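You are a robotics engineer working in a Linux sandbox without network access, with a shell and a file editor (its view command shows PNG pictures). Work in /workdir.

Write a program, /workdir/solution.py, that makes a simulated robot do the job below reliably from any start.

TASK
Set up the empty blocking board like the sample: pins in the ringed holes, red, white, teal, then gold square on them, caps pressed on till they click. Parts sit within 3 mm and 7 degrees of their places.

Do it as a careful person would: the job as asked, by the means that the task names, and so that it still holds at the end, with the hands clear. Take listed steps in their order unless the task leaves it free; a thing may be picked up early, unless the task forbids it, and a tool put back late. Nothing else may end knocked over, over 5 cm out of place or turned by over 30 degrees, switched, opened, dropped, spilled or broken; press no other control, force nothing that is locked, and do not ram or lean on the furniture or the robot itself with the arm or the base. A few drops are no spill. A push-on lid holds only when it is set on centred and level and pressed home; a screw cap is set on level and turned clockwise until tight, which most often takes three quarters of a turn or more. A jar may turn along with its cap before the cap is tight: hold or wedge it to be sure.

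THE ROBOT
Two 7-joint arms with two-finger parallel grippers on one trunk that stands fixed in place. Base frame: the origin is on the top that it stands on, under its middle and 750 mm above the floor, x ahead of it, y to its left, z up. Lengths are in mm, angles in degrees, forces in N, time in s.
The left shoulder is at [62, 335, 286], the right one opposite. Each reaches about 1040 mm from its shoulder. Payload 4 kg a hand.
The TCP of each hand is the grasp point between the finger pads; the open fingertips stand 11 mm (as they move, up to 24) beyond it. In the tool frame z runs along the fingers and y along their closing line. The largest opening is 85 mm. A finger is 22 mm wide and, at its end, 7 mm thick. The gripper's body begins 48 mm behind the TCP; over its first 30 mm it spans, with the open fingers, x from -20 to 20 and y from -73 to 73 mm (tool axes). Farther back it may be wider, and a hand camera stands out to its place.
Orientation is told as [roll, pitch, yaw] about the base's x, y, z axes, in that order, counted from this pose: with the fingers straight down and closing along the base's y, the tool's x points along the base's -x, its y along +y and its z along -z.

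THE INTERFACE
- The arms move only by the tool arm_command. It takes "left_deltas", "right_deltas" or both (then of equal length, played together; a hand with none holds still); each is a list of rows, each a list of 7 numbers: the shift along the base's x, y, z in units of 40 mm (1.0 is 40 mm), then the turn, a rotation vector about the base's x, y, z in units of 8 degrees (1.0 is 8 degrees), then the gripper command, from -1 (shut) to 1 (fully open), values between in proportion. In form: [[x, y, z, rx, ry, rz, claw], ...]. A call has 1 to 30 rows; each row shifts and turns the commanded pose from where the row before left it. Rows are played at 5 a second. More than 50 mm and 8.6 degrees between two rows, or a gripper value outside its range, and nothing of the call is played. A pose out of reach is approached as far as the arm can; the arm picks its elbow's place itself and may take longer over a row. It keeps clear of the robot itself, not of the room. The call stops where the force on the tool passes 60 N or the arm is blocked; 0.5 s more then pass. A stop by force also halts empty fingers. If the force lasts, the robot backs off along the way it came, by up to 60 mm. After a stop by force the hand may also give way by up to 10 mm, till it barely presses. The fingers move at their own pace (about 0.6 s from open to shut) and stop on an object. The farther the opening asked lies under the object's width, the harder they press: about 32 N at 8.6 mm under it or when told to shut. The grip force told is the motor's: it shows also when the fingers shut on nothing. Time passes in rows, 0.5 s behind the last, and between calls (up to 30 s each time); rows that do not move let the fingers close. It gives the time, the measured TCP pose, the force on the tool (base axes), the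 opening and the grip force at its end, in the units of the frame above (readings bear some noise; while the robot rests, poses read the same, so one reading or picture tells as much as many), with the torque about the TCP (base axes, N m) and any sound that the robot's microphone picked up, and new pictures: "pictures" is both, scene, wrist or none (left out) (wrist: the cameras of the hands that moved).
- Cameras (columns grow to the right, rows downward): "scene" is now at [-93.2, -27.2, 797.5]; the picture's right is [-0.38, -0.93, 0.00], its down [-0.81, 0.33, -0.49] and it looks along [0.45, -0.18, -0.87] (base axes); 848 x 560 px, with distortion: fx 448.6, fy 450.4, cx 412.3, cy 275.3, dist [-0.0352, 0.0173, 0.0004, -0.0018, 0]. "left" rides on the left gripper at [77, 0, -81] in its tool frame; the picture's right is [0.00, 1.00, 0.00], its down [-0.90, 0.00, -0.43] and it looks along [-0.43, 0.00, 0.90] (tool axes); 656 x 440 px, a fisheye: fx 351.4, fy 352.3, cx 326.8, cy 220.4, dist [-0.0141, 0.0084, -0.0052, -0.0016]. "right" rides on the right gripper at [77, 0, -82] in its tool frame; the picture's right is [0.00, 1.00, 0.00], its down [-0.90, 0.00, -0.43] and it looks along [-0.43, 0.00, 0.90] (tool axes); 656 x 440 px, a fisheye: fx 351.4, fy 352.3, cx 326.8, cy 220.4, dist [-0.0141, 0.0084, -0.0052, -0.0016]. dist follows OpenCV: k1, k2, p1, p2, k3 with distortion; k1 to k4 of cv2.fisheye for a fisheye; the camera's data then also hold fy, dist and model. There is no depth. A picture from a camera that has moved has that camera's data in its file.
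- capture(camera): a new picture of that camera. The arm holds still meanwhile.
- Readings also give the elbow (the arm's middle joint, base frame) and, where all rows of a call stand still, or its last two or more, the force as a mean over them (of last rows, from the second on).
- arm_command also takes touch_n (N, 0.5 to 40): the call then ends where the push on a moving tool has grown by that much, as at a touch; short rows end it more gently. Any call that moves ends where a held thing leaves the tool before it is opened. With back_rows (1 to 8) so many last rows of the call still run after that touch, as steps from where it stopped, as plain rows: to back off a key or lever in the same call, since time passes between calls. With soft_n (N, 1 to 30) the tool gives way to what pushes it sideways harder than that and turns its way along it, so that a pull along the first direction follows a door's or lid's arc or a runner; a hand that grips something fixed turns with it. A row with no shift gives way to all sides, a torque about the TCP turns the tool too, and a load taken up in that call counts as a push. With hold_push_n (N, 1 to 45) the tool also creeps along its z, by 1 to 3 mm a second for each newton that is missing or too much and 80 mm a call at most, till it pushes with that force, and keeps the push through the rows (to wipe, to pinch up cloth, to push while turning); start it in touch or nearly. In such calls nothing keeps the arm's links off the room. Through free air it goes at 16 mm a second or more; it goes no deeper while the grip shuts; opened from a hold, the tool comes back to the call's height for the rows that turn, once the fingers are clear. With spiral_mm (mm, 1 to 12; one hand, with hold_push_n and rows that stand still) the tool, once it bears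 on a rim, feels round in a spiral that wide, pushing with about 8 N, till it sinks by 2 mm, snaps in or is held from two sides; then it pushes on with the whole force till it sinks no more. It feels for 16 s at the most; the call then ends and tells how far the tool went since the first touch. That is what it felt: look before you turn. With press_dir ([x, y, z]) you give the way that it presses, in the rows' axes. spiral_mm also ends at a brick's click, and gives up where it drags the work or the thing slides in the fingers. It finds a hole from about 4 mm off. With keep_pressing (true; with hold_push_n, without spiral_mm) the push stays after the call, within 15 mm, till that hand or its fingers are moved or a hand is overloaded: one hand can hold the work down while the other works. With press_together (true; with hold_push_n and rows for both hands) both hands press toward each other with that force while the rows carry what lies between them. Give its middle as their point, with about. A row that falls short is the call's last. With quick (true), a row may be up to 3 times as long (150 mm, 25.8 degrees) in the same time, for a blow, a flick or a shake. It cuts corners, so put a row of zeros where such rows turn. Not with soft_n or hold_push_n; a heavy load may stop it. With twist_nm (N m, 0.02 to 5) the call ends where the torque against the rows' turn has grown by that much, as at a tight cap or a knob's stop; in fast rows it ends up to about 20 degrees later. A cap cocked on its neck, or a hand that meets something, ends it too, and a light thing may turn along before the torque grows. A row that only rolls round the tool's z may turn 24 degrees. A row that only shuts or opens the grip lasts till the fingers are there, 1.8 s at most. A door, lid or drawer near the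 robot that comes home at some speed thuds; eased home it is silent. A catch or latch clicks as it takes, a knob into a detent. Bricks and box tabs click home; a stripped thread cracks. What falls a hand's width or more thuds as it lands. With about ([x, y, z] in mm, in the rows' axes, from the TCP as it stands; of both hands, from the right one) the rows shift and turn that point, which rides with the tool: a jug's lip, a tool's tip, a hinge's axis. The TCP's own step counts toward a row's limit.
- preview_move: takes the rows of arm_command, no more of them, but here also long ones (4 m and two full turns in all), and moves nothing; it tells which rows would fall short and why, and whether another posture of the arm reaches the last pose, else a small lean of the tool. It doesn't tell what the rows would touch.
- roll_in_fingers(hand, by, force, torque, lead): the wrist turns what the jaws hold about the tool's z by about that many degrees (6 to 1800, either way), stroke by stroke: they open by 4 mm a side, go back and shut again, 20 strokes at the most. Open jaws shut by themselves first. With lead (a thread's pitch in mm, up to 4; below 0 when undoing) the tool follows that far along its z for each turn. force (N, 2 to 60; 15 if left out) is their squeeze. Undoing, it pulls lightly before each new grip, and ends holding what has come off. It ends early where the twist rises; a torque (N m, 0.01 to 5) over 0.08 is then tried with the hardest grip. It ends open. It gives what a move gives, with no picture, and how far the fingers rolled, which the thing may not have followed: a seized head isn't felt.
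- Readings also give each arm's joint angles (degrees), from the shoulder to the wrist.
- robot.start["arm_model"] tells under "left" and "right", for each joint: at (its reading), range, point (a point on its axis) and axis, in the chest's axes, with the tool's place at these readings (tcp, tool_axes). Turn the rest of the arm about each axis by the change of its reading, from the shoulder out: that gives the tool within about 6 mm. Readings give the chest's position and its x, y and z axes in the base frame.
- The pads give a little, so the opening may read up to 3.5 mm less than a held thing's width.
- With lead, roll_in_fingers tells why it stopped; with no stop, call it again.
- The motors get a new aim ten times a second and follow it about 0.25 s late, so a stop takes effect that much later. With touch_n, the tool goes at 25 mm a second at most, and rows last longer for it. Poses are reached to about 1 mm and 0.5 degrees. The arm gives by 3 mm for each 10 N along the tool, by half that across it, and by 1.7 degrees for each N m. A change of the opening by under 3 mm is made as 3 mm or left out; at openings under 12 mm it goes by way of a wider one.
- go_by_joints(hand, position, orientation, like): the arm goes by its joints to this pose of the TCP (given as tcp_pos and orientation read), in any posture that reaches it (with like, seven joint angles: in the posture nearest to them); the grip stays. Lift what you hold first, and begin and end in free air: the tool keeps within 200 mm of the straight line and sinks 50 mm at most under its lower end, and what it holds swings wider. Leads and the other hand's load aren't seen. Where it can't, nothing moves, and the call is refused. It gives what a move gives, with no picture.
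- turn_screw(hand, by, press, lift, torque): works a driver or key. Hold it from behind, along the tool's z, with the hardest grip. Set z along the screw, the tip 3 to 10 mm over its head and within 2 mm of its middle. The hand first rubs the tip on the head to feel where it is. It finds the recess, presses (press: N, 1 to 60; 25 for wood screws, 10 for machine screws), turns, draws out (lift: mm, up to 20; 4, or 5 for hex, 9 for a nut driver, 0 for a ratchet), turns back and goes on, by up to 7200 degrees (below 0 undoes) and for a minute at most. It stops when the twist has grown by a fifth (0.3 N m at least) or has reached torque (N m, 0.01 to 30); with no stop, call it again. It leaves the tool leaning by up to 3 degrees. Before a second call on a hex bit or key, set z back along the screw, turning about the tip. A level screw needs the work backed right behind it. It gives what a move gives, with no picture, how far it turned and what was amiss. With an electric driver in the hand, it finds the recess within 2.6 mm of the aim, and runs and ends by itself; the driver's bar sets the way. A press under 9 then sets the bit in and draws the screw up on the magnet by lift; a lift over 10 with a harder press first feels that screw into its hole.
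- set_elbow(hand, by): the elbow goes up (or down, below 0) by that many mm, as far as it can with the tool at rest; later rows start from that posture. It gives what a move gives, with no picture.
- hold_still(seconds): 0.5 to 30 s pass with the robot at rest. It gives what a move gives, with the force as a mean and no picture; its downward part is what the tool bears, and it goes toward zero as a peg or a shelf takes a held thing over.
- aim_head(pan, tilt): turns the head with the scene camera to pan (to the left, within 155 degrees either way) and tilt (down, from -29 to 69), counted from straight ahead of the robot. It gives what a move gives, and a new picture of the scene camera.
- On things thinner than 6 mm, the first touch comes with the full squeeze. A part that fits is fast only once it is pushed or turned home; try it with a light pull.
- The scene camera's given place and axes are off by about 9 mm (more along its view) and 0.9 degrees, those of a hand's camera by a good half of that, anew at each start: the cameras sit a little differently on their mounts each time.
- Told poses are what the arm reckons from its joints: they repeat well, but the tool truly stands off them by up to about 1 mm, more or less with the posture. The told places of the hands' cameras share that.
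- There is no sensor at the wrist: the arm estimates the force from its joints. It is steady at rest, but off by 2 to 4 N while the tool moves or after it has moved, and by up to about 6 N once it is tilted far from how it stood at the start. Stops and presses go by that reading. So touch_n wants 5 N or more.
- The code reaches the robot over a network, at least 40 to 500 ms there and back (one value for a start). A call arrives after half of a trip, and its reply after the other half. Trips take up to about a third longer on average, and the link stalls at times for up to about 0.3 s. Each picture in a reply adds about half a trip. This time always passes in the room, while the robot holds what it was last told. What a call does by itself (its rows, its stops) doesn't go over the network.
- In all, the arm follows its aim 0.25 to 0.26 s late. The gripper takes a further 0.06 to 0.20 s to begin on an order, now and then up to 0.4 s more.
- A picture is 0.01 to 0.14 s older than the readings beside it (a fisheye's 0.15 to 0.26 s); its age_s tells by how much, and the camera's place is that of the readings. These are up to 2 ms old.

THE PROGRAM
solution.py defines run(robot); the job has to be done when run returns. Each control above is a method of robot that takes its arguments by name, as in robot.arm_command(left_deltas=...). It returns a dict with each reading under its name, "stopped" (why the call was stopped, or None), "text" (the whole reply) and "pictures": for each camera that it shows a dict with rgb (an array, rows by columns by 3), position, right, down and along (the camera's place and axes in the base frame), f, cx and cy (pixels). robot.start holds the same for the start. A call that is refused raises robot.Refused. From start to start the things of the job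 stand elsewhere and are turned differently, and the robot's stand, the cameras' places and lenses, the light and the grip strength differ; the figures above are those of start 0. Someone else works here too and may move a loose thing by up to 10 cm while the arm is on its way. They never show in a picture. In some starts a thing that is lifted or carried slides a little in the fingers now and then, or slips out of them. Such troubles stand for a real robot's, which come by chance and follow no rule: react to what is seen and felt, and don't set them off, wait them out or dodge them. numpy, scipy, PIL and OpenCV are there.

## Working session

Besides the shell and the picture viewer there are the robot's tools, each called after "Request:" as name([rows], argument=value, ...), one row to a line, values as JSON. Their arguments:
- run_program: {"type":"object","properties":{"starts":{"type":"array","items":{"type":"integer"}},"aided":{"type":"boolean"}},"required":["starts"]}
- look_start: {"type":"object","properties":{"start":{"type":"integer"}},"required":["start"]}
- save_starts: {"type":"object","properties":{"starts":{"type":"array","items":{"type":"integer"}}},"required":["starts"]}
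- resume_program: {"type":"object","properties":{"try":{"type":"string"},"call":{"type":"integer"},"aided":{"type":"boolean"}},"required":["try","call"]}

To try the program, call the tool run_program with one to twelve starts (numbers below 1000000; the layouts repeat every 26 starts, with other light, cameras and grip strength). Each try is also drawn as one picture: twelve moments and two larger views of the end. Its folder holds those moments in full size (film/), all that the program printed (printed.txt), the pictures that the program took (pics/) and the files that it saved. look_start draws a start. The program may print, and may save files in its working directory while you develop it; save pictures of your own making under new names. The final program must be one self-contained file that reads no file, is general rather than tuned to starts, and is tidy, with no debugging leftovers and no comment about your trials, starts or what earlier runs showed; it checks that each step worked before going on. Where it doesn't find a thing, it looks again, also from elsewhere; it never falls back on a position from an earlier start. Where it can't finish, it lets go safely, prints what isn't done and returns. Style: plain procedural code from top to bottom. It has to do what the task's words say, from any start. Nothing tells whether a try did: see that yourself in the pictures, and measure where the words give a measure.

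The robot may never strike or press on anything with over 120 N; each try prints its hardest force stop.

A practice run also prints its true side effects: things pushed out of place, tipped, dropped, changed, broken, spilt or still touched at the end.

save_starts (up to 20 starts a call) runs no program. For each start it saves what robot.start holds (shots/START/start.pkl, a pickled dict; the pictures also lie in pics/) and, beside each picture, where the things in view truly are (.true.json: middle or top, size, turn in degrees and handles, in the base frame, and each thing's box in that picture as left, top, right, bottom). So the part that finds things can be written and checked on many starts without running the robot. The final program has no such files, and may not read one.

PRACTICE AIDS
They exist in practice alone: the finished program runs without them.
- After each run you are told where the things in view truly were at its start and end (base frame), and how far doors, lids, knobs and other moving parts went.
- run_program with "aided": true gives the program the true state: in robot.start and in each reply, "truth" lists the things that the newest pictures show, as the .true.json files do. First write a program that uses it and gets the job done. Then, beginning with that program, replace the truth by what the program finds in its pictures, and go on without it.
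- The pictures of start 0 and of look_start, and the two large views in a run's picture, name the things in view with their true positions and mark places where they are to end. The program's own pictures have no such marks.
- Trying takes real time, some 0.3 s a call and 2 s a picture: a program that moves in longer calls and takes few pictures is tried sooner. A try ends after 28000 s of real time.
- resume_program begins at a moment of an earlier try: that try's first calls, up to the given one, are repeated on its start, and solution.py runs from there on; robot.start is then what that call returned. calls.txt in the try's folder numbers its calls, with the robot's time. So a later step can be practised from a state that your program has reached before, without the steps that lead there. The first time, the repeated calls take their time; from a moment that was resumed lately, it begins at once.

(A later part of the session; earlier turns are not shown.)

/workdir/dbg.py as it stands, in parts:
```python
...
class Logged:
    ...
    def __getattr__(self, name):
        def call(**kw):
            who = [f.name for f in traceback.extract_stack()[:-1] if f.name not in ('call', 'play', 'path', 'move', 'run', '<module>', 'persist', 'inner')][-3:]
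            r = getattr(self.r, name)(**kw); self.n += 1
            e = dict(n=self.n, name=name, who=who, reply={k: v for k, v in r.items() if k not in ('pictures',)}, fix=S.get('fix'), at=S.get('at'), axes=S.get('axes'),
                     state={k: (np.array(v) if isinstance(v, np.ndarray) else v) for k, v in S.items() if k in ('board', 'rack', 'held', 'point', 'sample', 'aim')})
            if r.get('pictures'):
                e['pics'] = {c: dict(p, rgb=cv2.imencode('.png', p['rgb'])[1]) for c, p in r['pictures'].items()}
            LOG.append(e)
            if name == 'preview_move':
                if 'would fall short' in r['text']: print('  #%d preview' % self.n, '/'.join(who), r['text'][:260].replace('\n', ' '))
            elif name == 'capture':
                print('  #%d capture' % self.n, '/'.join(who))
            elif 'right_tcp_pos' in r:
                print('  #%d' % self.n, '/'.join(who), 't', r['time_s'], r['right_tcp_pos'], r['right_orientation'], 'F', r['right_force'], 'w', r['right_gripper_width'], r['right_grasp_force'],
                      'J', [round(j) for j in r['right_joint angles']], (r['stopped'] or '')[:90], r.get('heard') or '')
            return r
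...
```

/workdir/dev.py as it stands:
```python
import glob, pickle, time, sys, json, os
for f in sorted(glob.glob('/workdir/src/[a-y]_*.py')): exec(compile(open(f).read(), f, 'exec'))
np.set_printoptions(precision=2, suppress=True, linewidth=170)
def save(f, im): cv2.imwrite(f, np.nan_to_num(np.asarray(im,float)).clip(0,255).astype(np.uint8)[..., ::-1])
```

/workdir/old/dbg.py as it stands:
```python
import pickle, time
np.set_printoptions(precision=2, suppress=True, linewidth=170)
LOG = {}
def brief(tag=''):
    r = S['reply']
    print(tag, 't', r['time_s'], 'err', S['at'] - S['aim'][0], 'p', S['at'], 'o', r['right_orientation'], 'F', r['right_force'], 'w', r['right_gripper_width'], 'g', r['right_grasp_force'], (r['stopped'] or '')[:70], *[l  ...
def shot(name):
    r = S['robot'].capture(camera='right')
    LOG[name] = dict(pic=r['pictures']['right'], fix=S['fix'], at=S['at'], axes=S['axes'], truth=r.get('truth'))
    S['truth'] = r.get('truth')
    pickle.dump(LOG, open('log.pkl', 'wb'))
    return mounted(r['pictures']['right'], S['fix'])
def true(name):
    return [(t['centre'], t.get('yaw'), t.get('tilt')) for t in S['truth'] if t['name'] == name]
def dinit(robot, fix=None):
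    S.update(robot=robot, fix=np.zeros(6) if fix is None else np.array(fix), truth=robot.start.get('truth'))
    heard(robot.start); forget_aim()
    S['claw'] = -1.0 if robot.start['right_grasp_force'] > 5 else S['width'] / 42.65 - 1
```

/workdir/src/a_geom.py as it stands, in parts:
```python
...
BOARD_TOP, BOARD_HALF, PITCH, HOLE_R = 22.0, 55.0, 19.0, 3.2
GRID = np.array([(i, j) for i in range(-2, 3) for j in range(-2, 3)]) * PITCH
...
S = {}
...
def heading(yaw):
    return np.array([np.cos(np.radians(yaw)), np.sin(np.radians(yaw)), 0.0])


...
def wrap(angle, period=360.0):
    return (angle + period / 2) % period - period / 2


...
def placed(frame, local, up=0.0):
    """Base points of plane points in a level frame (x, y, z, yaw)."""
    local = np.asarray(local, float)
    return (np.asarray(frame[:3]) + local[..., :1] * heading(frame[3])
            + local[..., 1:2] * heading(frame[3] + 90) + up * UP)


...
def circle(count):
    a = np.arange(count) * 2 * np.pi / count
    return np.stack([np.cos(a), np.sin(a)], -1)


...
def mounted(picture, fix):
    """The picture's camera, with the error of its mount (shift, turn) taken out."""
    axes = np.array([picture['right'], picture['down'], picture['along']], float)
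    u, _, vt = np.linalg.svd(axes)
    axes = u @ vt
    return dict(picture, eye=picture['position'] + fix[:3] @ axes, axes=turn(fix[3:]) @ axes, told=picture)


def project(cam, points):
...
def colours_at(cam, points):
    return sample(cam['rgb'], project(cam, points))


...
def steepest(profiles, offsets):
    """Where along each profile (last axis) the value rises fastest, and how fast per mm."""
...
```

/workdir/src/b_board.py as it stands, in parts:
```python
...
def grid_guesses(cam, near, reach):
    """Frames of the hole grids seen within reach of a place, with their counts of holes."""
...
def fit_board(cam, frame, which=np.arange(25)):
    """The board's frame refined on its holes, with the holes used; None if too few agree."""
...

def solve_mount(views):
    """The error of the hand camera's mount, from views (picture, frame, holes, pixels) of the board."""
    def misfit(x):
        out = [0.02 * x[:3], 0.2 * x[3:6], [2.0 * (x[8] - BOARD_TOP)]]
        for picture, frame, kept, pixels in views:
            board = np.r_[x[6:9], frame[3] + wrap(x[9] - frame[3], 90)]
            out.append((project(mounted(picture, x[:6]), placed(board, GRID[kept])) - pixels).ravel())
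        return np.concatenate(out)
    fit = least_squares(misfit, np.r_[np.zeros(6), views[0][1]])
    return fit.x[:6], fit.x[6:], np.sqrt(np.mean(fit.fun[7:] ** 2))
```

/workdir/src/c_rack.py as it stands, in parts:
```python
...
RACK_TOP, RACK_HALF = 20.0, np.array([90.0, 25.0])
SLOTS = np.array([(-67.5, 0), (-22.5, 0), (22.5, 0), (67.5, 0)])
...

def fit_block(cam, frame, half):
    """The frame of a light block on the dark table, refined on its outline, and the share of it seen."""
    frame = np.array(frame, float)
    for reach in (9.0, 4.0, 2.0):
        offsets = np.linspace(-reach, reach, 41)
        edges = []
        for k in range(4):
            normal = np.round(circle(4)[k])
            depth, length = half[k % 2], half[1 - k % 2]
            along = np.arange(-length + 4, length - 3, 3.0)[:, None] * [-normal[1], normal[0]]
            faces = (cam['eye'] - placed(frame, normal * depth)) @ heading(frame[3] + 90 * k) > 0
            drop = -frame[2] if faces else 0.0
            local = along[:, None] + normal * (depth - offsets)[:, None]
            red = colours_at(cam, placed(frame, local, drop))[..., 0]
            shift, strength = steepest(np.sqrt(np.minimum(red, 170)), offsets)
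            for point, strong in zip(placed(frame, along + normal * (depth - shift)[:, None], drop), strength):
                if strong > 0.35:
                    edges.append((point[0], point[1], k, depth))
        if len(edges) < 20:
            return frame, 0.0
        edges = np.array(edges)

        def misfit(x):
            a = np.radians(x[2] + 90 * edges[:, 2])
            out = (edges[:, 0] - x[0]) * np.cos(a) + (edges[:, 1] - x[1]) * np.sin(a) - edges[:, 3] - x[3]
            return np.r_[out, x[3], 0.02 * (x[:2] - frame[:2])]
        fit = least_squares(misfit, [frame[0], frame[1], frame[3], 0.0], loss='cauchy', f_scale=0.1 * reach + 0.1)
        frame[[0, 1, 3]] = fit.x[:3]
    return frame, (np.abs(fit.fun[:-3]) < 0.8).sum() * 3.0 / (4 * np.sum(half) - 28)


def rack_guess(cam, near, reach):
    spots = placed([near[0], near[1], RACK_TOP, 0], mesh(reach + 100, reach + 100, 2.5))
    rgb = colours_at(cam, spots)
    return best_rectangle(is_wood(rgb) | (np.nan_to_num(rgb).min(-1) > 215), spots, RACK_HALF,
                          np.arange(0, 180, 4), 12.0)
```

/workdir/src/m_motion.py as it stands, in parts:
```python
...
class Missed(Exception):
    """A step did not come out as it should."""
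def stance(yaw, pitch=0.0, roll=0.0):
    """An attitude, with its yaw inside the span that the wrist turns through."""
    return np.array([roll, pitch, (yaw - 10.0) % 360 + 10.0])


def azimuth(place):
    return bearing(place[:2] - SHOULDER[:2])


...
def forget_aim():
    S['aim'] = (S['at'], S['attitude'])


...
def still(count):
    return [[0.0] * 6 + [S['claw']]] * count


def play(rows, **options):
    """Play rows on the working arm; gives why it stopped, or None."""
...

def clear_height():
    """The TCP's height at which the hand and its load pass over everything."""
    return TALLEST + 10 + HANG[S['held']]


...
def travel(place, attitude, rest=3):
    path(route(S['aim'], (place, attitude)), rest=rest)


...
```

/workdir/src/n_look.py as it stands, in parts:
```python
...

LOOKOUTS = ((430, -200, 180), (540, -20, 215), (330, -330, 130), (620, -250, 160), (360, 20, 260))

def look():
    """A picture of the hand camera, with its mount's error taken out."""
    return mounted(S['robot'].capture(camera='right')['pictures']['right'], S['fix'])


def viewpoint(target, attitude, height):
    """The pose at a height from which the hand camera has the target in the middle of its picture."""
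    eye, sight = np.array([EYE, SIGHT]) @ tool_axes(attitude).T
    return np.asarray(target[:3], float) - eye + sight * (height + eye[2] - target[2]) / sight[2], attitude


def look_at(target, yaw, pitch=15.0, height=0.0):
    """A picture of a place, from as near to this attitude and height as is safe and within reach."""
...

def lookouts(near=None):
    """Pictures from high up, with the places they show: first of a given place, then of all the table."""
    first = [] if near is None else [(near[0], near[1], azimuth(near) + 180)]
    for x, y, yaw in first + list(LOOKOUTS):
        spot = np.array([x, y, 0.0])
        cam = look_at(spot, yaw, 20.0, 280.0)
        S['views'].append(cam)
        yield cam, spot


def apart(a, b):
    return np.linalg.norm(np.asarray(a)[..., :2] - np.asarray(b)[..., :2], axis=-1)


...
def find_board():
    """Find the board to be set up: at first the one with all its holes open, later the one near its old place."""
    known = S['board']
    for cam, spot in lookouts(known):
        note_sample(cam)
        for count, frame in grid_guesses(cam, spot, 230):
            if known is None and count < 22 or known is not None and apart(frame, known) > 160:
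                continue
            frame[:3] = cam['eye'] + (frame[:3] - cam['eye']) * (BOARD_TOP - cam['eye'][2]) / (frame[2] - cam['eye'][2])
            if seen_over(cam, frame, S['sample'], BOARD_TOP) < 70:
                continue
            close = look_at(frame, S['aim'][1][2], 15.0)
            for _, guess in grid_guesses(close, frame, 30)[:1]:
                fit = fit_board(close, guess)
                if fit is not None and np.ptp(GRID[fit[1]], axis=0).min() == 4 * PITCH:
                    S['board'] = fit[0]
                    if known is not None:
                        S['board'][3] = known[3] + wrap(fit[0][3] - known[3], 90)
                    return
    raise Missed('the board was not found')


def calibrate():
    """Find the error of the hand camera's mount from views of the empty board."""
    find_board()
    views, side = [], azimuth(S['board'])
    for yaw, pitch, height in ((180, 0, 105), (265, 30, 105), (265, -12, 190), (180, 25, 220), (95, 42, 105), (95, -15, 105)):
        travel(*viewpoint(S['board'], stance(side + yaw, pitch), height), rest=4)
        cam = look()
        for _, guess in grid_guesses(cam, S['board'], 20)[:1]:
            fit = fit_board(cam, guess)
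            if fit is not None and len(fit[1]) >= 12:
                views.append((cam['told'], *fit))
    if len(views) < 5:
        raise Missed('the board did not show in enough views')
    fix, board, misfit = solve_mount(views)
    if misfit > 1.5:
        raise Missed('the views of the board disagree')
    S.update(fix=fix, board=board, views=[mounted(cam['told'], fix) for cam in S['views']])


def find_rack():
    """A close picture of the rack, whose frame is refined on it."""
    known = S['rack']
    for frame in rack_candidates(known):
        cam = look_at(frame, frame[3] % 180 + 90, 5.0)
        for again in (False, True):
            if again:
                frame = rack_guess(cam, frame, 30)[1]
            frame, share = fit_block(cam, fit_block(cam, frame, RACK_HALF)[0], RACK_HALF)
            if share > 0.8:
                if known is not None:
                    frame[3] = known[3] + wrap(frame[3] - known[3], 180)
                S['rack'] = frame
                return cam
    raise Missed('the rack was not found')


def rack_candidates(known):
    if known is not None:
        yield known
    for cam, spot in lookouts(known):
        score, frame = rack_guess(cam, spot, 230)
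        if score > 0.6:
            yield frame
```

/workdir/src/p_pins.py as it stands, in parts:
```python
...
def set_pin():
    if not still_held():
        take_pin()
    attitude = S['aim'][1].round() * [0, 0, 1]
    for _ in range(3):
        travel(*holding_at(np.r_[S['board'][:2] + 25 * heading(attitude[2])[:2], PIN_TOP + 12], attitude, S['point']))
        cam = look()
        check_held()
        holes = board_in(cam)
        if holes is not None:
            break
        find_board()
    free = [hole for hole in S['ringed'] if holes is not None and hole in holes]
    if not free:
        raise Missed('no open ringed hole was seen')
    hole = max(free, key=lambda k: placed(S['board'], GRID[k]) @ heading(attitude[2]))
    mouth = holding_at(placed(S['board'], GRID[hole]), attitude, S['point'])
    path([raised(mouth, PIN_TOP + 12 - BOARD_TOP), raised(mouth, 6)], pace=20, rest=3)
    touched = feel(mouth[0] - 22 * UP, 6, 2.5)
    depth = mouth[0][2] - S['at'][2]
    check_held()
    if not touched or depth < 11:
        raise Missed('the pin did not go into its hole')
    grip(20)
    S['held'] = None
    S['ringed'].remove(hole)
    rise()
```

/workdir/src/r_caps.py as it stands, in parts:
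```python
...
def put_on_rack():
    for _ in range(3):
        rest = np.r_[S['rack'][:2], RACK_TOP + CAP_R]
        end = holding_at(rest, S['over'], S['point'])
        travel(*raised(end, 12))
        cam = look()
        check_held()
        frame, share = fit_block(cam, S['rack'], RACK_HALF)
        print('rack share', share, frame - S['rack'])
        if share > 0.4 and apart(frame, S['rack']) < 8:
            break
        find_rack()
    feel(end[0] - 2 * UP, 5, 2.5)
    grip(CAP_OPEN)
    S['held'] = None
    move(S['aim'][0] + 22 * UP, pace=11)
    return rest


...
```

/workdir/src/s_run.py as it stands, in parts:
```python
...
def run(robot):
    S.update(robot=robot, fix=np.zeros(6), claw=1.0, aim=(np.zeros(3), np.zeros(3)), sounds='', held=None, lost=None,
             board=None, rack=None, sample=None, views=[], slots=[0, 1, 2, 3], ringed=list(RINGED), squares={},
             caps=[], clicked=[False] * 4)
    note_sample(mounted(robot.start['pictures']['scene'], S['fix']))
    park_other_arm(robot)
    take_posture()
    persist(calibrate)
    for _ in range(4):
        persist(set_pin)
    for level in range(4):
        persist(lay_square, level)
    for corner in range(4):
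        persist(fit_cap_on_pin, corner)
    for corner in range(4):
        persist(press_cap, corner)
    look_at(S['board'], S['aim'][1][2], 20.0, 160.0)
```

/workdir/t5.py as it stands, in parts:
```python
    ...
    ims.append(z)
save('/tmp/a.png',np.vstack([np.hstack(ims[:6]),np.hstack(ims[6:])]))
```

```bash
cd /workdir && sed -i "s/'persist', 'inner')/'persist', 'inner', '_run_code', '_run_module_as_main', 'run_path', '_run_module_code')/" dbg.py; sed 's/_run_module_as_main\///; s/_run_code\///' runs/011_start3/printed.txt | cut -c1-230 | head -64; cat > lg.py <<'EOF'
from dev import *
def load(run):
    L=pickle.load(open(sorted(glob.glob(f'runs/{run}*/log.pkl'))[0],'rb'))
    for e in L:
        for c,p in e.get('pics',{}).items(): p['rgb']=cv2.imdecode(p['rgb'],1)
    return {e['n']:e for e in L}
def camof(e,fix=None): return mounted(e['pics']['right'], e['fix'] if fix is None else fix)
def truth(e,name): return [t for t in e['reply'].get('truth') or [] if t['name']==name]
if __name__=='__main__':
    L=load(sys.argv[1]); sc=float(sys.argv[2]); c=[int(v) for v in sys.argv[3].split(',')]; cols=int(sys.argv[4])
    ns=[int(k) for k in sys.argv[5:]] or [n for n in L if 'pics' in L[n]]
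    ims=[]
    for k in ns:
        im=cv2.resize(L[k]['pics']['right']['rgb'][c[1]:c[3],c[0]:c[2]],None,fx=sc,fy=sc,interpolation=cv2.INTER_CUBIC if sc>1 else cv2.INTER_AREA)
        cv2.putText(im,str(k),(4,14),0,0.5,(255,255,0),1); ims.append(im)
    while len(ims)%cols: ims.append(ims[0]*0)
    save('/tmp/a.png',np.vstack([np.hstack(ims[i:i+cols]) for i in range(0,len(ims),cols)]))
EOF
python3 lg.py 011 0.6 0,0,656,440 4
```

```text
  #1 park_other_arm t 3.4 [431.2, -330.2, 255.5] [-0.1, 0.0, 0.0] F [0.0, 0.0, 0.1] w 85.2 0.0 J [-53, 38, -86, 102, 38, 79, 139]  
  #2 take_posture t 11.7 [460.1, -229.4, 280.3] [0.0, -0.1, 180.0] F [-2.0, 0.9, -2.9] w 85.2 0.1 J [22, 16, 10, 93, -3, 72, -11]  
  #4 lookouts/look_at/travel t 13.6 [423.0, -200.4, 279.9] [-0.2, 20.2, 179.8] F [-0.2, 0.7, -1.6] w 85.2 0.0 J [32, 0, 6, 115, 12, 47, -33]  
  #5 capture lookouts/look_at/look
  #7 find_board/look_at/travel t 16.7 [363.8, -194.6, 114.7] [0.1, 15.1, 180.0] F [-0.2, 0.9, -0.6] w 85.2 0.0 J [37, 16, 8, 136, 20, 16, -50]  
  #8 capture find_board/look_at/look
  #9 calibrate/travel t 19.8 [383.3, -196.6, 104.4] [0.0, 0.1, -156.7] F [-1.2, -1.1, -1.8] w 85.2 0.1 J [9, 25, -17, 121, 12, 36, -11]  
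  #10 capture calibrate/look
  #11 calibrate/travel t 24.2 [398.9, -232.8, 104.8] [0.0, 30.1, -71.6] F [-2.0, -3.0, -0.4] w 85.2 0.1 J [-47, 52, -63, 114, 21, 45, 86]  
  #12 capture calibrate/look
  #13 calibrate/travel t 27.3 [361.7, -120.5, 190.2] [-0.1, -12.1, -71.4] F [0.2, -0.6, -2.1] w 85.2 0.0 J [10, 27, -47, 106, 32, 66, 37]  
  #14 capture calibrate/look
  #15 calibrate/travel t 31.4 [356.8, -208.6, 219.9] [-0.1, 25.1, -156.7] F [0.0, 2.2, -2.0] w 85.2 0.0 J [-26, -8, -40, 136, -20, 26, 24]  
  #16 capture calibrate/look
  #17 calibrate/travel t 40.0 [358.9, -144.7, 105.6] [0.2, 41.8, 118.5] F [-0.9, 0.0, -0.5] w 85.2 0.1 J [80, 42, 28, 112, 23, 53, -135]  
  #18 capture calibrate/look
  #19 calibrate/travel t 43.8 [394.8, -210.1, 105.5] [-0.1, -15.0, 118.4] F [-0.7, -1.5, -1.6] w 85.2 0.0 J [7, 27, 0, 117, -21, 43, -53]  
  #20 capture calibrate/look
  #22 lookouts/look_at/travel t 47.5 [422.6, -199.1, 280.0] [0.4, 19.9, 180.0] F [-1.9, -0.7, -2.1] w 30.4 0.0 J [23, 1, -4, 115, 13, 47, -34]  
  #23 capture lookouts/look_at/look
  #25 find_rack/look_at/travel t 51.4 [566.7, -36.9, 114.2] [0.1, 4.8, 150.0] F [0.0, -0.9, -1.6] w 30.4 0.1 J [32, 46, -1, 74, 6, 58, -66]  
  #26 capture find_rack/look_at/look
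  #27 set_pin/take_pin/travel t 53.6 [537.4, -100.4, 98.1] [-0.1, 0.0, 152.1] F [-1.5, -0.4, -1.3] w 30.4 0.0 J [23, 42, -4, 86, 4, 52, -56]  
  #28 set_pin/take_pin/feel t 55.4 [537.3, -100.4, 69.8] [-0.1, 0.0, 152.1] F [-1.6, 0.4, -0.9] w 30.4 0.1 J [23, 44, -4, 87, 4, 49, -56]  
  #29 set_pin/take_pin/grip t 56.6 [537.3, -100.5, 69.9] [-0.1, 0.0, 152.1] F [-1.6, 0.1, -1.0] w 6.0 26.3 J [23, 44, -4, 87, 4, 49, -56]  
  #30 set_pin/take_pin t 57.8 [537.7, -100.7, 94.2] [-0.1, 0.0, 152.1] F [-2.2, -0.4, -3.1] w 6.0 26.6 J [23, 42, -4, 86, 3, 52, -56]  
  #31 set_pin/travel t 60.8 [360.9, -183.8, 147.8] [-0.1, 0.0, 152.1] F [0.0, 0.9, -1.8] w 6.0 26.1 J [22, 17, -5, 120, 2, 43, -56]  
  #32 capture set_pin/look
  #33 set_pin t 63.0 [356.5, -196.8, 94.6] [-0.1, 0.0, 152.1] F [-0.6, 0.5, -0.6] w 6.0 26.1 J [21, 23, -4, 126, 3, 31, -55]  
  #34 set_pin/feel t 66.1 [356.5, -196.1, 72.1] [-0.1, 0.0, 152.1] F [-0.7, 1.7, 0.9] w 6.0 25.9 J [22, 26, -3, 127, 3, 26, -55] stopped in row 12 (right hand): the force on the tool changed by as much as was asked; the 
  #35 set_pin/grip t 67.3 [356.5, -196.2, 72.1] [-0.1, 0.0, 152.1] F [-0.9, 1.5, 0.4] w 19.9 0.1 J [22, 26, -3, 127, 3, 26, -55]  
  #36 set_pin/rise t 68.5 [357.1, -196.6, 115.3] [-0.2, 0.1, 152.1] F [-1.2, -0.1, -1.3] w 19.9 0.1 J [21, 20, -4, 125, 2, 35, -54]  
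  #38 find_rack/look_at/travel t 71.5 [569.0, -40.1, 115.1] [0.1, 4.9, 152.0] F [-2.1, 1.2, -1.7] w 30.0 0.0 J [32, 46, 0, 74, 5, 58, -62]  
  #39 capture find_rack/look_at/look
  #40 set_pin/take_pin/travel t 73.4 [559.2, -59.2, 97.6] [0.0, 0.0, 152.2] F [-1.3, 0.1, -2.2] w 30.0 0.0 J [27, 46, -2, 76, 2, 57, -58]  
  #41 set_pin/take_pin/feel t 75.1 [559.2, -59.2, 69.5] [0.1, 0.0, 152.2] F [0.0, -1.0, -0.8] w 30.0 0.0 J [27, 48, -2, 78, 2, 54, -58]  
  #42 set_pin/take_pin/grip t 76.3 [559.3, -59.3, 69.6] [0.1, 0.0, 152.2] F [-0.3, -1.6, -0.4] w 6.0 26.4 J [27, 48, -2, 78, 2, 54, -58]  
  #43 set_pin/take_pin t 77.5 [559.1, -59.7, 93.7] [0.1, 0.0, 152.1] F [-1.2, 0.9, -1.8] w 6.0 25.8 J [27, 46, -2, 77, 2, 57, -57]  
  #44 set_pin/travel t 80.5 [361.3, -182.9, 147.1] [0.0, 0.0, 152.2] F [-1.9, -0.4, -1.5] w 6.0 26.0 J [24, 17, -3, 120, 1, 43, -55]  
  #45 capture set_pin/look
  #46 set_pin t 83.0 [381.6, -168.0, 94.3] [0.0, 0.0, 152.2] F [-0.8, -1.7, -2.1] w 6.0 25.8 J [24, 26, -4, 120, 3, 34, -57]  
  #47 set_pin/feel t 84.5 [381.6, -168.1, 87.7] [0.1, 0.0, 152.2] F [-0.8, -1.6, -0.6] w 6.0 26.4 J [24, 27, -3, 120, 3, 33, -57] stopped in row 5 (right hand): the force on the tool changed by as much as was asked; the  
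Trying again: the pin did not go into its hole.
  #48 rise t 86.2 [381.9, -168.2, 158.1] [0.0, 0.0, 152.1] F [-0.8, -0.1, -3.3] w 6.0 26.5 J [23, 19, -4, 115, 2, 46, -56]  
  #49 set_pin/travel t 87.8 [361.6, -183.5, 147.2] [-0.1, 0.1, 151.8] F [-2.1, -1.5, -1.6] w 6.0 26.0 J [23, 17, -4, 120, 2, 42, -56]  
  #50 capture set_pin/look
  #51 set_pin t 90.2 [381.9, -167.1, 95.0] [-0.1, 0.1, 151.8] F [-0.5, 0.0, -1.1] w 6.0 26.0 J [24, 26, -3, 120, 2, 34, -57]  
  #52 set_pin/feel t 91.9 [381.6, -167.4, 87.7] [0.0, 0.0, 151.8] F [-1.0, 0.2, -1.3] w 6.0 26.2 J [24, 27, -3, 120, 2, 33, -57] stopped in row 5 (right hand): the force on the tool changed by as much as was asked; the  
Trying again: the pin did not go into its hole.
  #53 rise t 93.3 [381.8, -167.7, 158.2] [-0.1, 0.1, 151.8] F [-1.2, -1.1, -3.0] w 6.0 26.4 J [24, 18, -3, 115, 2, 46, -56]  
  #54 set_pin/travel t 94.9 [362.1, -182.9, 147.3] [-0.1, 0.1, 151.8] F [-0.4, 0.4, -1.7] w 6.0 25.7 J [23, 17, -3, 120, 1, 42, -56]  
  #55 capture set_pin/look
  #56 set_pin t 97.3 [381.8, -168.2, 94.5] [-0.1, 0.1, 151.8] F [-1.3, 1.2, -0.8] w 6.0 26.5 J [24, 26, -3, 120, 2, 34, -57]  
  #57 set_pin/feel t 99.1 [381.8, -168.3, 87.7] [-0.1, 0.0, 151.8] F [-1.8, 1.0, -0.6] w 6.0 26.3 J [25, 27, -2, 120, 2, 33, -57] stopped in row 6 (right hand): the force on the tool changed by as much as was asked; the  
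Trying again: the pin did not go into its hole.
  #58 rise t 100.5 [381.8, -167.8, 158.4] [-0.1, 0.1, 151.8] F [0.7, -1.0, -2.4] w 6.0 26.1 J [24, 18, -3, 115, 1, 46, -56]  
  #59 set_pin/travel t 102.1 [361.4, -183.0, 147.5] [0.2, -0.1, 152.4] F [-2.2, -0.2, -1.8] w 6.0 26.3 J [23, 17, -3, 120, 1, 43, -55]  
  #60 capture set_pin/look
  #61 set_pin t 104.5 [381.5, -167.8, 94.3] [0.1, 0.0, 151.9] F [-1.6, -1.0, -0.7] w 6.0 26.7 J [25, 26, -2, 120, 2, 34, -56]  
  #62 set_pin/feel t 106.3 [381.6, -168.2, 87.4] [0.1, -0.1, 151.9] F [-1.8, -1.2, -0.6] w 6.0 26.4 J [25, 27, -2, 120, 2, 33, -56] stopped in row 6 (right hand): the force on the tool changed by as much as was asked; the  
Trying again: the pin did not go into its hole.
  #63 rise t 107.7 [381.5, -168.2, 158.6] [0.0, 0.0, 151.9] F [-1.8, 0.5, -1.8] w 6.0 25.8 J [24, 18, -2, 115, 1, 46, -56]  
  #64 set_pin/travel t 109.3 [361.6, -183.2, 148.2] [0.1, 0.0, 151.9] F [-1.6, 0.3, -2.0] w 6.0 26.0 J [24, 17, -2, 120, 1, 43, -55]  
  #65 capture set_pin/look
```

View /tmp/a.png

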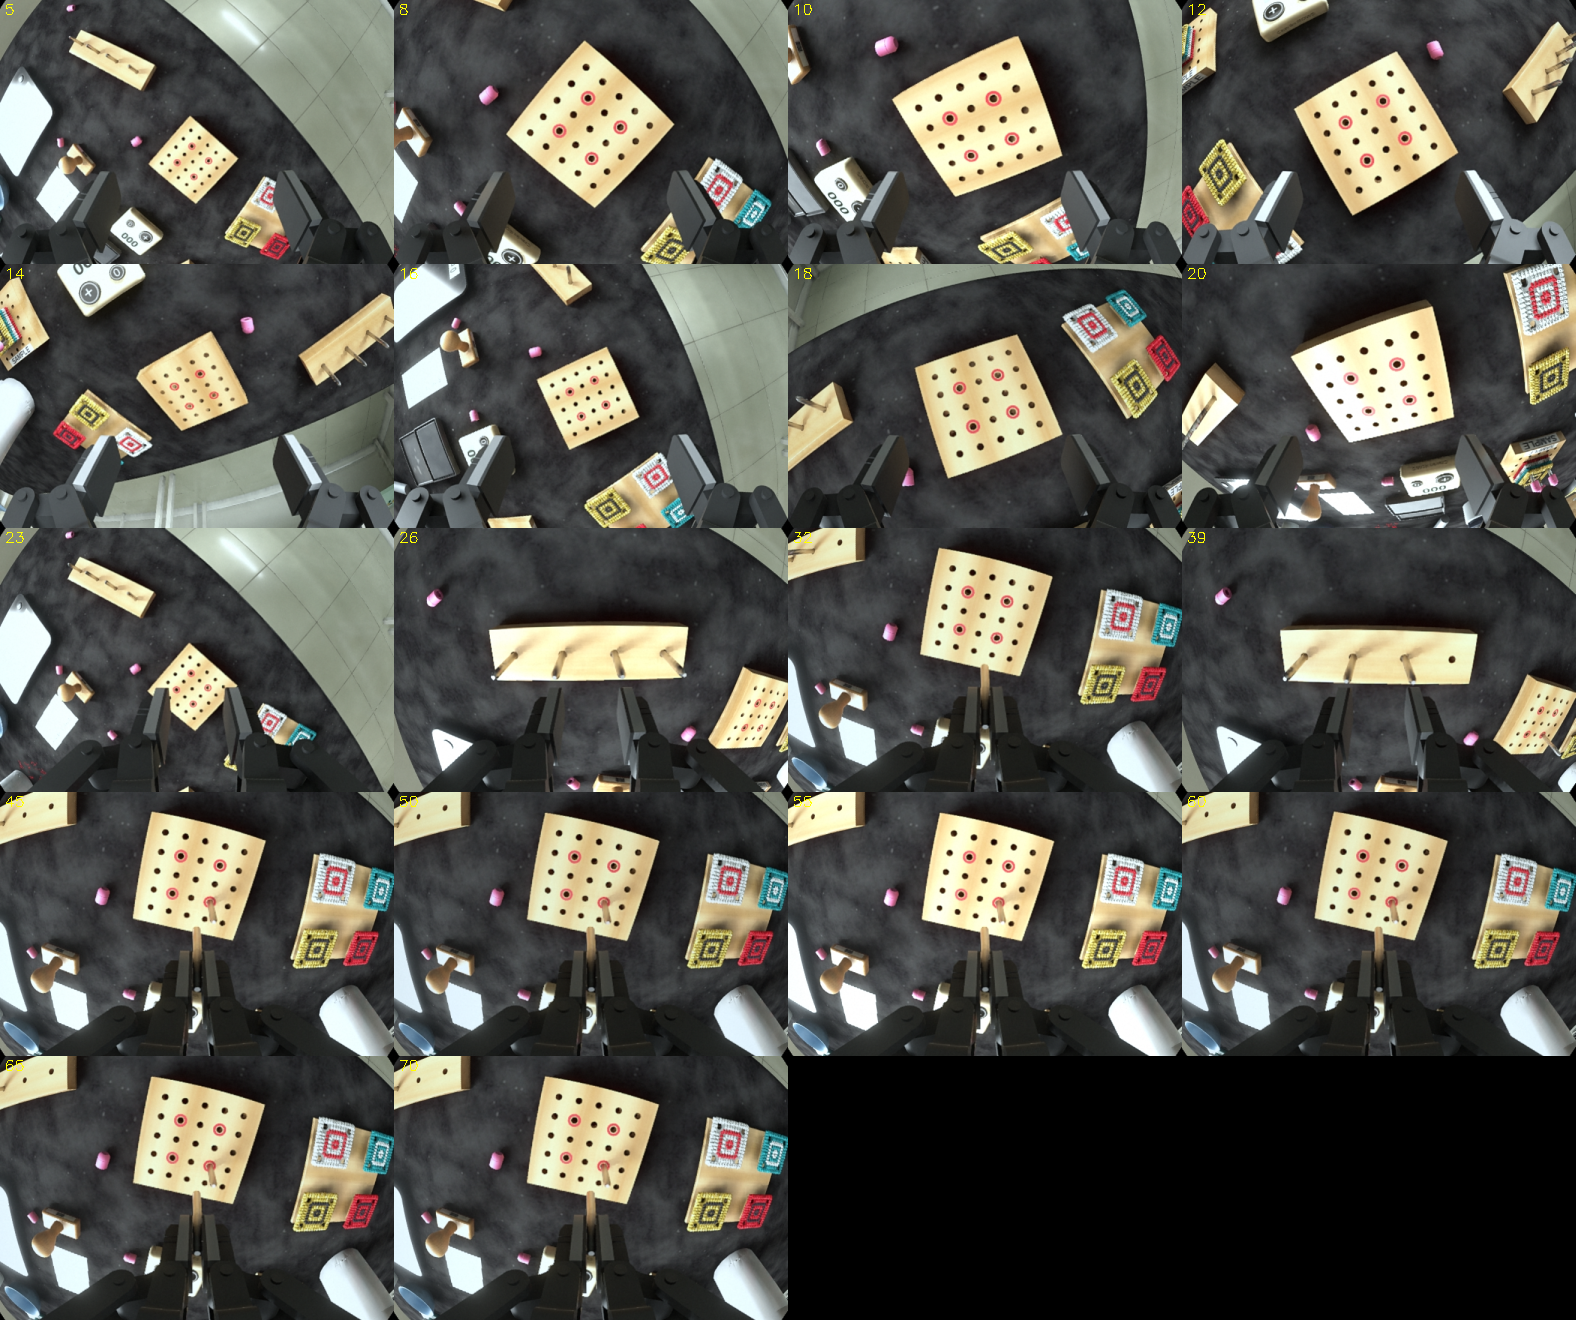

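```bash
cd /workdir && cat > t7.py <<'EOF'
from lg import *
L=load(sys.argv[1])
ns=[n for n in L if 'pics' in L[n] and 'calibrate' in L[n]['who'] and L[n]['who'][-2]=='calibrate']
views=[]
b=L[ns[0]]['state']['board']
for n in ns:
    cam=camof(L[n],np.zeros(6)); g=grid_guesses(cam,b,20)[0]; f=fit_board(cam,g[1]); print(n,g[0],f[0],len(f[1]), L[n]['reply']['right_orientation'] if 'right_orientation' in L[n]['reply'] else '')
    views.append((cam['told'],*f))
fix,board,r=solve_mount(views); print(fix,board,r, truth(L[ns[0]],'blocking board')[0])
for n,v in zip(ns,views):
    cam=camof(L[n],fix); f=fit_board(cam,board); print(n,f[0]-board)
for k in range(len(views)):
    print(k,*solve_mount(views[:k]+views[k+1:]))
for n in L:
    if 'pics' in L[n] and 'find_rack' in L[n]['who']:
        cam=camof(L[n]); t=truth(L[n],'pin rack')[0]; fr=np.r_[t['centre'][:2],20,t['yaw']]; print(n,fr,fit_block(cam,fr,RACK_HALF))
EOF
python3 t7.py 011
```

```text
10 28.80246913580247 [ 388.06 -192.71   30.97  -41.64] 25 
12 28.753086419753085 [ 382.53 -194.67   31.82  -41.45] 25 
14 29.0 [ 381.13 -189.03   30.38   48.32] 19 
16 28.901234567901234 [ 382.85 -193.8    31.56  -41.54] 22 
18 28.950617283950617 [ 383.21 -193.54   32.59   48.44] 25 
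20 27.617283950617285 [ 386.47 -201.21   28.89  -41.75] 25 
[-0.58  3.16  9.11 -0.56 -0.31  1.36] [ 383.2  -195.13   22.95  -40.25] 0.38243911474885073 {'name': 'blocking board', 'centre': [385.0, -194.0, 11.0], 'size': [110.0, 110.0, 22.0], 'yaw': -42.0, 'tilt': 0, 'foot_top_z': [0.0, 22.0]}
10 [0.03 0.07 0.23 0.03]
12 [-0.09 -0.07 -0.24  0.15]
14 [0.56 0.35 0.11 0.01]
16 [-0.28  0.23 -0.45  0.06]
18 [ 0.15  0.14  0.77 -0.01]
20 [-0.28  0.13 -0.33 -0.11]
0 [-0.66  3.21  9.04 -0.57 -0.33  1.59] [ 383.22 -195.15   22.92  -40.03] 0.4099524246763339
1 [-0.84  3.43  9.04 -0.62 -0.35  1.17] [ 383.24 -194.99   23.07  -40.46] 0.3854942811701086
2 [-1.22  3.19  9.09 -0.56 -0.53  1.11] [ 383.16 -195.19   22.97  -40.45] 0.25760969871328626
3 [ 0.09  2.77  9.13 -0.44 -0.1   1.13] [ 383.21 -195.18   22.98  -40.5 ] 0.3546992843879887
4 [-0.67  3.01  9.43 -0.57 -0.29  0.88] [ 383.07 -194.96   22.45  -40.72] 0.3422632123036145
5 [-0.23  3.2   9.21 -0.58 -0.24  1.47] [ 383.28 -195.13   22.97  -40.11] 0.3441998713962237
26 [574. -39.  20.  61.] (array([571.22, -36.55,  20.  ,  62.19]), np.float64(0.9097222222222222))
39 [572. -42.  20.  61.] (array([569.61, -39.41,  20.  ,  62.26]), np.float64(0.8958333333333334))
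```

```bash
cd /workdir && cat > t8.py <<'EOF'
from lg import *
L=load('011')
cam=camof(L[26]); print(L[27]['state']['rack'])
im=cv2.resize(cam['rgb'],None,fx=3.5,fy=3.5,interpolation=cv2.INTER_CUBIC)
for fr,col in ((L[27]['state']['rack'],(255,0,0)),(np.array([574,-39,20,61.]),(0,255,0))):
  for up in (0,-20):
    e=np.array([(u,v) for u in np.linspace(-90,90,40) for v in (-25,25)]+[(u,v) for v in np.linspace(-25,25,12) for u in (-90,90)]+list(SLOTS))
    for p in (project(cam,placed(fr,e,up))+0.5)*3.5: cv2.circle(im,tuple(int(v) for v in p),2,col,-1)
save('/tmp/a.png',im[450:1000,450:1850])
EOF
python3 t8.py
```

```text
[569.15 -40.48  20.    62.2 ]
```

View /tmp/a.png

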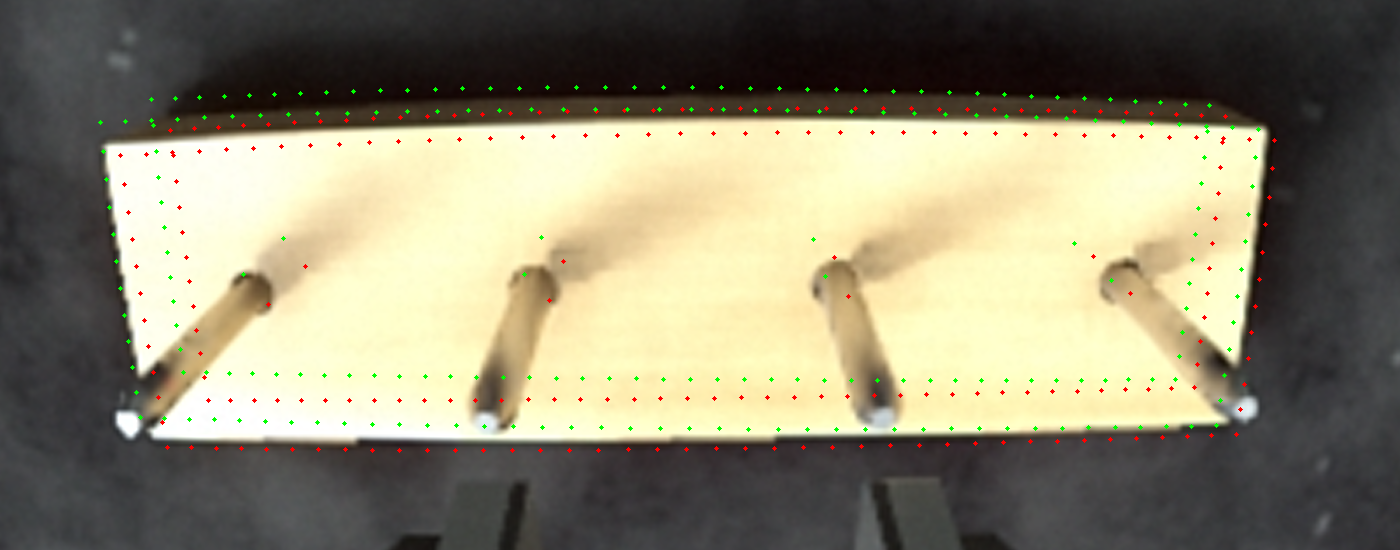

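```bash
cd /workdir && cat > t9.py <<'EOF'
from lg import *
def solve_mount2(views, ss=0.5, sr=0.1, px=0.25):
    def misfit(x):
        own = x[10:].reshape(-1, 6)
        out = [x[:3] / 8, x[3:6] / 0.6, [(x[8] - BOARD_TOP) / 0.5], (own / ([ss]*3+[sr]*3)).ravel()]
        for (picture, frame, kept, pixels), extra in zip(views, own):
            board = np.r_[x[6:9], frame[3] + wrap(x[9] - frame[3], 90)]
            out.append((project(mounted(picture, x[:6] + extra), placed(board, GRID[kept])) - pixels).ravel() / px)
        return np.concatenate(out)
    fit = least_squares(misfit, np.r_[np.zeros(6), views[0][1], np.zeros(6 * len(views))])
    C=np.linalg.inv(fit.jac.T@fit.jac)
    return fit.x[:6], fit.x[6:10], np.sqrt(np.diag(C))[:10], fit.x[10:].reshape(-1,6), np.sqrt(np.mean(fit.fun[7+6*len(views):]**2))*px
if __name__=='__main__':
  L=load(sys.argv[1])
  b=L[10]['state']['board']
  V={}
  for n in [5,8,10,12,14,16,18,20,26,32,39,45]:
    cam=camof(L[n],np.array([0,3,9,-0.5,0,0])); g=grid_guesses(cam,b,20)
    f=fit_board(cam,g[0][1]) if g else None
    if f: print(n,f[0],len(f[1])); V[n]=(cam['told'],*f)
  for ns in ([10,12,14,16,18,20],[5,8,10,12,14,16,18,20],list(V)):
    t=time.time(); r=solve_mount2([V[n] for n in ns if n in V]); print(ns,*r,time.time()-t,sep='\n')
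EOF
python3 t9.py 011
```

```text
5 [ 383.53 -194.28   22.29   48.28] 9
8 [ 383.23 -195.04   23.04   48.36] 25
10 [ 383.21 -194.81   23.28  -41.63] 25
12 [ 382.75 -195.31   22.83  -41.45] 25
14 [ 383.08 -194.97   23.24   48.32] 21
16 [ 382.41 -193.97   22.61  -41.55] 22
18 [ 383.78 -194.64   23.75   48.44] 25
20 [ 383.07 -194.91   22.75  -41.76] 25
26 [ 383.45 -195.32   22.57   48.31] 10
32 [ 383.48 -194.8    22.88   48.3 ] 25
39 [ 383.62 -195.42   22.51  -41.53] 11
45 [ 383.45 -195.06   22.73   48.35] 24
[10, 12, 14, 16, 18, 20]
[-0.8   2.23  9.65 -0.36 -0.31 -0.05]
[ 383.26 -194.84   22.36  -41.62]
[0.43 0.37 0.42 0.08 0.11 0.2  0.26 0.26 0.4  0.21]
[[-0.02  0.01  0.19 -0.04  0.03 -0.  ]
 [ 0.27  0.07 -0.19 -0.   -0.05 -0.09]
 [-0.39 -0.18  0.02 -0.07  0.02 -0.  ]
 [ 0.12 -0.22 -0.32 -0.04 -0.04 -0.01]
 [ 0.25  0.45  0.55  0.08 -0.01  0.04]
 [-0.23 -0.12 -0.22  0.05  0.04  0.06]]
0.09946331378669752
0.24192547798156738
[5, 8, 10, 12, 14, 16, 18, 20]
[-0.66  2.27  9.63 -0.35 -0.25 -0.1 ]
[ 383.26 -194.88   22.36   48.32]
[0.39 0.36 0.41 0.08 0.09 0.19 0.25 0.25 0.4  0.19]
[[-0.09  0.08 -0.12  0.01  0.03  0.05]
 [-0.17  0.08  0.05  0.    0.05  0.03]
 [ 0.03 -0.01  0.21 -0.04  0.02 -0.01]
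 [ 0.27  0.07 -0.18 -0.   -0.05 -0.11]
 [-0.33 -0.18  0.05 -0.07  0.01 -0.01]
 [ 0.22 -0.23 -0.31 -0.04 -0.06 -0.03]
 [ 0.27  0.39  0.57  0.08 -0.03  0.02]
 [-0.2  -0.18 -0.23  0.05  0.03  0.06]]
0.10098403250644106
0.3914773464202881
[5, 8, 10, 12, 14, 16, 18, 20, 26, 32, 39, 45]
[-0.45  2.34  9.66 -0.36 -0.18 -0.14]
[ 383.21 -194.92   22.35   48.27]
[0.31 0.32 0.4  0.06 0.07 0.1  0.23 0.23 0.39 0.11]
[[ 0.04  0.08 -0.12  0.01 -0.    0.05]
 [-0.14  0.07  0.04  0.    0.04  0.03]
 [ 0.01 -0.02  0.22 -0.04  0.   -0.01]
 [ 0.23  0.04 -0.2  -0.01 -0.06 -0.12]
 [-0.31 -0.21  0.05 -0.08 -0.   -0.  ]
 [ 0.31 -0.23 -0.32 -0.04 -0.08 -0.03]
 [ 0.32  0.34  0.56  0.07 -0.05  0.01]
 [-0.19 -0.25 -0.26  0.05  0.01  0.07]
 [-0.04  0.01  0.29 -0.02  0.05  0.  ]
 [-0.04  0.06 -0.16  0.   -0.    0.03]
 [-0.03 -0.03  0.21 -0.    0.06 -0.03]
 [-0.16  0.14 -0.26  0.03  0.04 -0.  ]]
0.10418764027809822
0.8529925346374512
```

```bash
cd /workdir && python3 - <<'EOF'
def sub(f,a,b,cnt=1):
    s=open(f).read(); assert a in s,(f,a); open(f,'w').write(s.replace(a,b,cnt))
def cut(f,a,b,new):
    s=open(f).read(); i=s.index(a); j=s.index(b,i) if b else len(s); open(f,'w').write(s[:i]+new+s[j:])
cut('src/b_board.py','def solve_mount',None,'''def solve_mount(views):
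    """The error of the hand camera's mount, from views (picture, frame, holes, pixels) of the board.

    Each view may be off a little by itself, as the arm is. Also gives the board's frame and the worst view's offset."""
    def misfit(x):
        own = x[10:].reshape(-1, 6)
        out = [x[:3] / 8, x[3:6] / 0.6, [(x[8] - BOARD_TOP) / 0.5], (own / np.repeat([0.5, 0.1], 3)).ravel()]
        for (picture, frame, kept, pixels), extra in zip(views, own):
            board = np.r_[x[6:9], frame[3] + wrap(x[9] - frame[3], 90)]
            out.append((project(mounted(picture, x[:6] + extra), placed(board, GRID[kept])) - pixels).ravel() / 0.25)
        return np.concatenate(out)
    x = least_squares(misfit, np.r_[np.zeros(6), views[0][1], np.zeros(6 * len(views))]).x
    return x[:6], x[6:10], np.linalg.norm(x[10:].reshape(-1, 6)[:, :3], axis=1).max()
''')
cut('src/c_rack.py','def fit_block','def rack_guess','''def fit_block(cam, frame, half):
    """The frame of a light block on the dark table, seen from above and refined on its outline; the share of that seen."""
    frame = np.array(frame, float)
    for reach, loss in ((12.0, 'soft_l1'), (6.0, 'soft_l1'), (2.5, 'cauchy')):
        offsets = np.linspace(-reach, reach, 41)
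        edges = []
        for k in range(4):
            normal = np.round(circle(4)[k])
            depth, length = half[k % 2], half[1 - k % 2]
            along = np.arange(-length + 4, length - 3, 3.0)[:, None] * [-normal[1], normal[0]]
            red = colours_at(cam, placed(frame, along[:, None] + normal * (depth - offsets)[:, None]))[..., 0]
            shift, strength = steepest(np.minimum(red, 200), offsets)
            points = placed(frame, along + normal * (depth - shift)[:, None])
            edges += [(point[0], point[1], k, depth) for point in points[strength > 10]]
        if len(edges) < 20:
            return frame, 0.0
        edges = np.array(edges)

        def misfit(x):
            a = np.radians(x[2] + 90 * edges[:, 2])
            out = (edges[:, 0] - x[0]) * np.cos(a) + (edges[:, 1] - x[1]) * np.sin(a) - edges[:, 3]
            return np.r_[out - x[3] - x[4] * edges[:, 3] / half[0], 2 * x[3:], 0.02 * (x[:2] - frame[:2])]
        fit = least_squares(misfit, [frame[0], frame[1], frame[3], 0.0, 0.0], loss=loss, f_scale=0.25 * reach)
        frame[[0, 1, 3]] = fit.x[:3]
    good = np.abs(fit.fun[:-4]) < 0.7
    return frame, min(good[edges[:, 2] == k].sum() * 3.0 / (2 * half[1 - k % 2] - 7) for k in range(4))


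''')
cut('src/n_look.py','    views, side = [], azimuth','    if len(views) < 5','''    views, side = [], azimuth(S['board'])
    for yaw, pitch, height, aside in ((180, 5, 110, 85), (245, 25, 105, 0), (240, -12, 180, 0), (180, 20, 210, 0),
                                      (180, 5, 110, -85), (110, 38, 105, 0), (110, -15, 105, 0)):
        travel(*viewpoint(S['board'][:3] + aside * heading(side + 90), stance(side + yaw, pitch), height))
        cam = look()
        for _, guess in grid_guesses(cam, S['board'], 20)[:1]:
            fit = fit_board(cam, guess)
            if fit is not None and len(fit[1]) >= 12:
                views.append((cam['told'], *fit))
''')
sub('src/n_look.py','''    fix, board, misfit = solve_mount(views)
    if misfit > 1.5:''','''    fix, board, worst = solve_mount(views)
    print('calibration', fix, board, worst, len(views))
    if worst > 2.0:''')
cut('src/n_look.py','def find_rack','def rack_candidates','''def find_rack():
    """Refine the rack's frame on a picture from straight above."""
    known = S['rack']
    for frame in rack_candidates(known):
        for _ in range(2):
            cam = look_at(frame, frame[3] % 180 + 90, 24.0)
            score, guess = rack_guess(cam, frame, 100)
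            if score < 0.6:
                break
            aimed, (frame, share) = frame, fit_block(cam, guess, RACK_HALF)
            print('rack', score, frame, share)
            if share > 0.5 and apart(frame, aimed) < 15:
                if known is not None:
                    frame[3] = known[3] + wrap(frame[3] - known[3], 180)
                S['rack'] = frame
                return
    raise Missed('the rack was not found')


''')
sub('src/n_look.py','''    for cam, spot in lookouts(known):
        score, frame = rack_guess(cam, spot, 230)''','''    for cam, spot in lookouts(known, known is None):
        score, frame = rack_guess(cam, spot, 230)''')
cut('src/n_look.py','def lookouts','def apart','''def lookouts(near=None, recall=False):
    """Pictures from high up, with the places they show: first of a given place, then of all the table.

    With recall, those taken before come first."""
    yield from S['overviews'][-2:] if recall else []
    first = [] if near is None else [(near[0], near[1], azimuth(near) + 180)]
    for x, y, yaw in first + list(LOOKOUTS):
        spot = np.array([x, y, 0.0])
        S['views'].append(look_at(spot, yaw, 20.0, 280.0))
        S['overviews'].append((S['views'][-1], spot))
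        yield S['overviews'][-1]


''')
sub('src/n_look.py',"S.update(fix=fix, board=board, views=[mounted(cam['told'], fix) for cam in S['views']])","S.update(fix=fix, board=board, views=[], overviews=[(mounted(cam['told'], fix), spot) for cam, spot in S['overviews']])")
sub('src/s_run.py',"views=[], ","views=[], overviews=[], ")
sub('src/n_look.py',"LOOKOUTS = ((430, -200, 180), (540, -20, 215), (330, -330, 130),","LOOKOUTS = ((400, -190, 190), (540, -20, 215), (290, -350, 130),")
sub('src/r_caps.py','''        frame, share = fit_block(cam, S['rack'], RACK_HALF)
        print('rack share', share, frame - S['rack'])
        if share > 0.4 and apart(frame, S['rack']) < 8:
            break''','''        score, frame = rack_guess(cam, S['rack'], 60)
        print('rack score', score, frame - S['rack'])
        if score > 0.4 and apart(frame, S['rack']) < 12:
            break''')
sub('src/p_pins.py','''    depth = mouth[0][2] - S['at'][2]
''','''    if touched and mouth[0][2] - S['at'][2] < 11:
        feel_round(5, 9)
    depth = mouth[0][2] - S['at'][2]
''')
sub('src/m_motion.py','def clear_height','''def feel_round(span, force):
    """Search in a spiral for the way down, and push along it."""
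    play(still(3), spiral_mm=span, hold_push_n=force, press_dir=[0.0, 0.0, -1.0])
    forget_aim()


def clear_height''')
sub('dbg.py',"r.get('heard') or '')","r.get('heard') or '', r['text'][-300:] if 'spiral_mm' in kw else '')")
EOF
cat > ed.py <<'EOF'
def sub(f,a,b,cnt=1):
    f='/workdir/'+f; s=open(f).read(); assert a in s,(f,a); open(f,'w').write(s.replace(a,b,cnt))
def cut(f,a,b,new):
    f='/workdir/'+f; s=open(f).read(); i=s.index(a); j=s.index(b,i) if b else len(s); open(f,'w').write(s[:i]+new+s[j:])
EOF
./mk.sh full.py && python3 -c "import solution"
```

```text
(no output)
```

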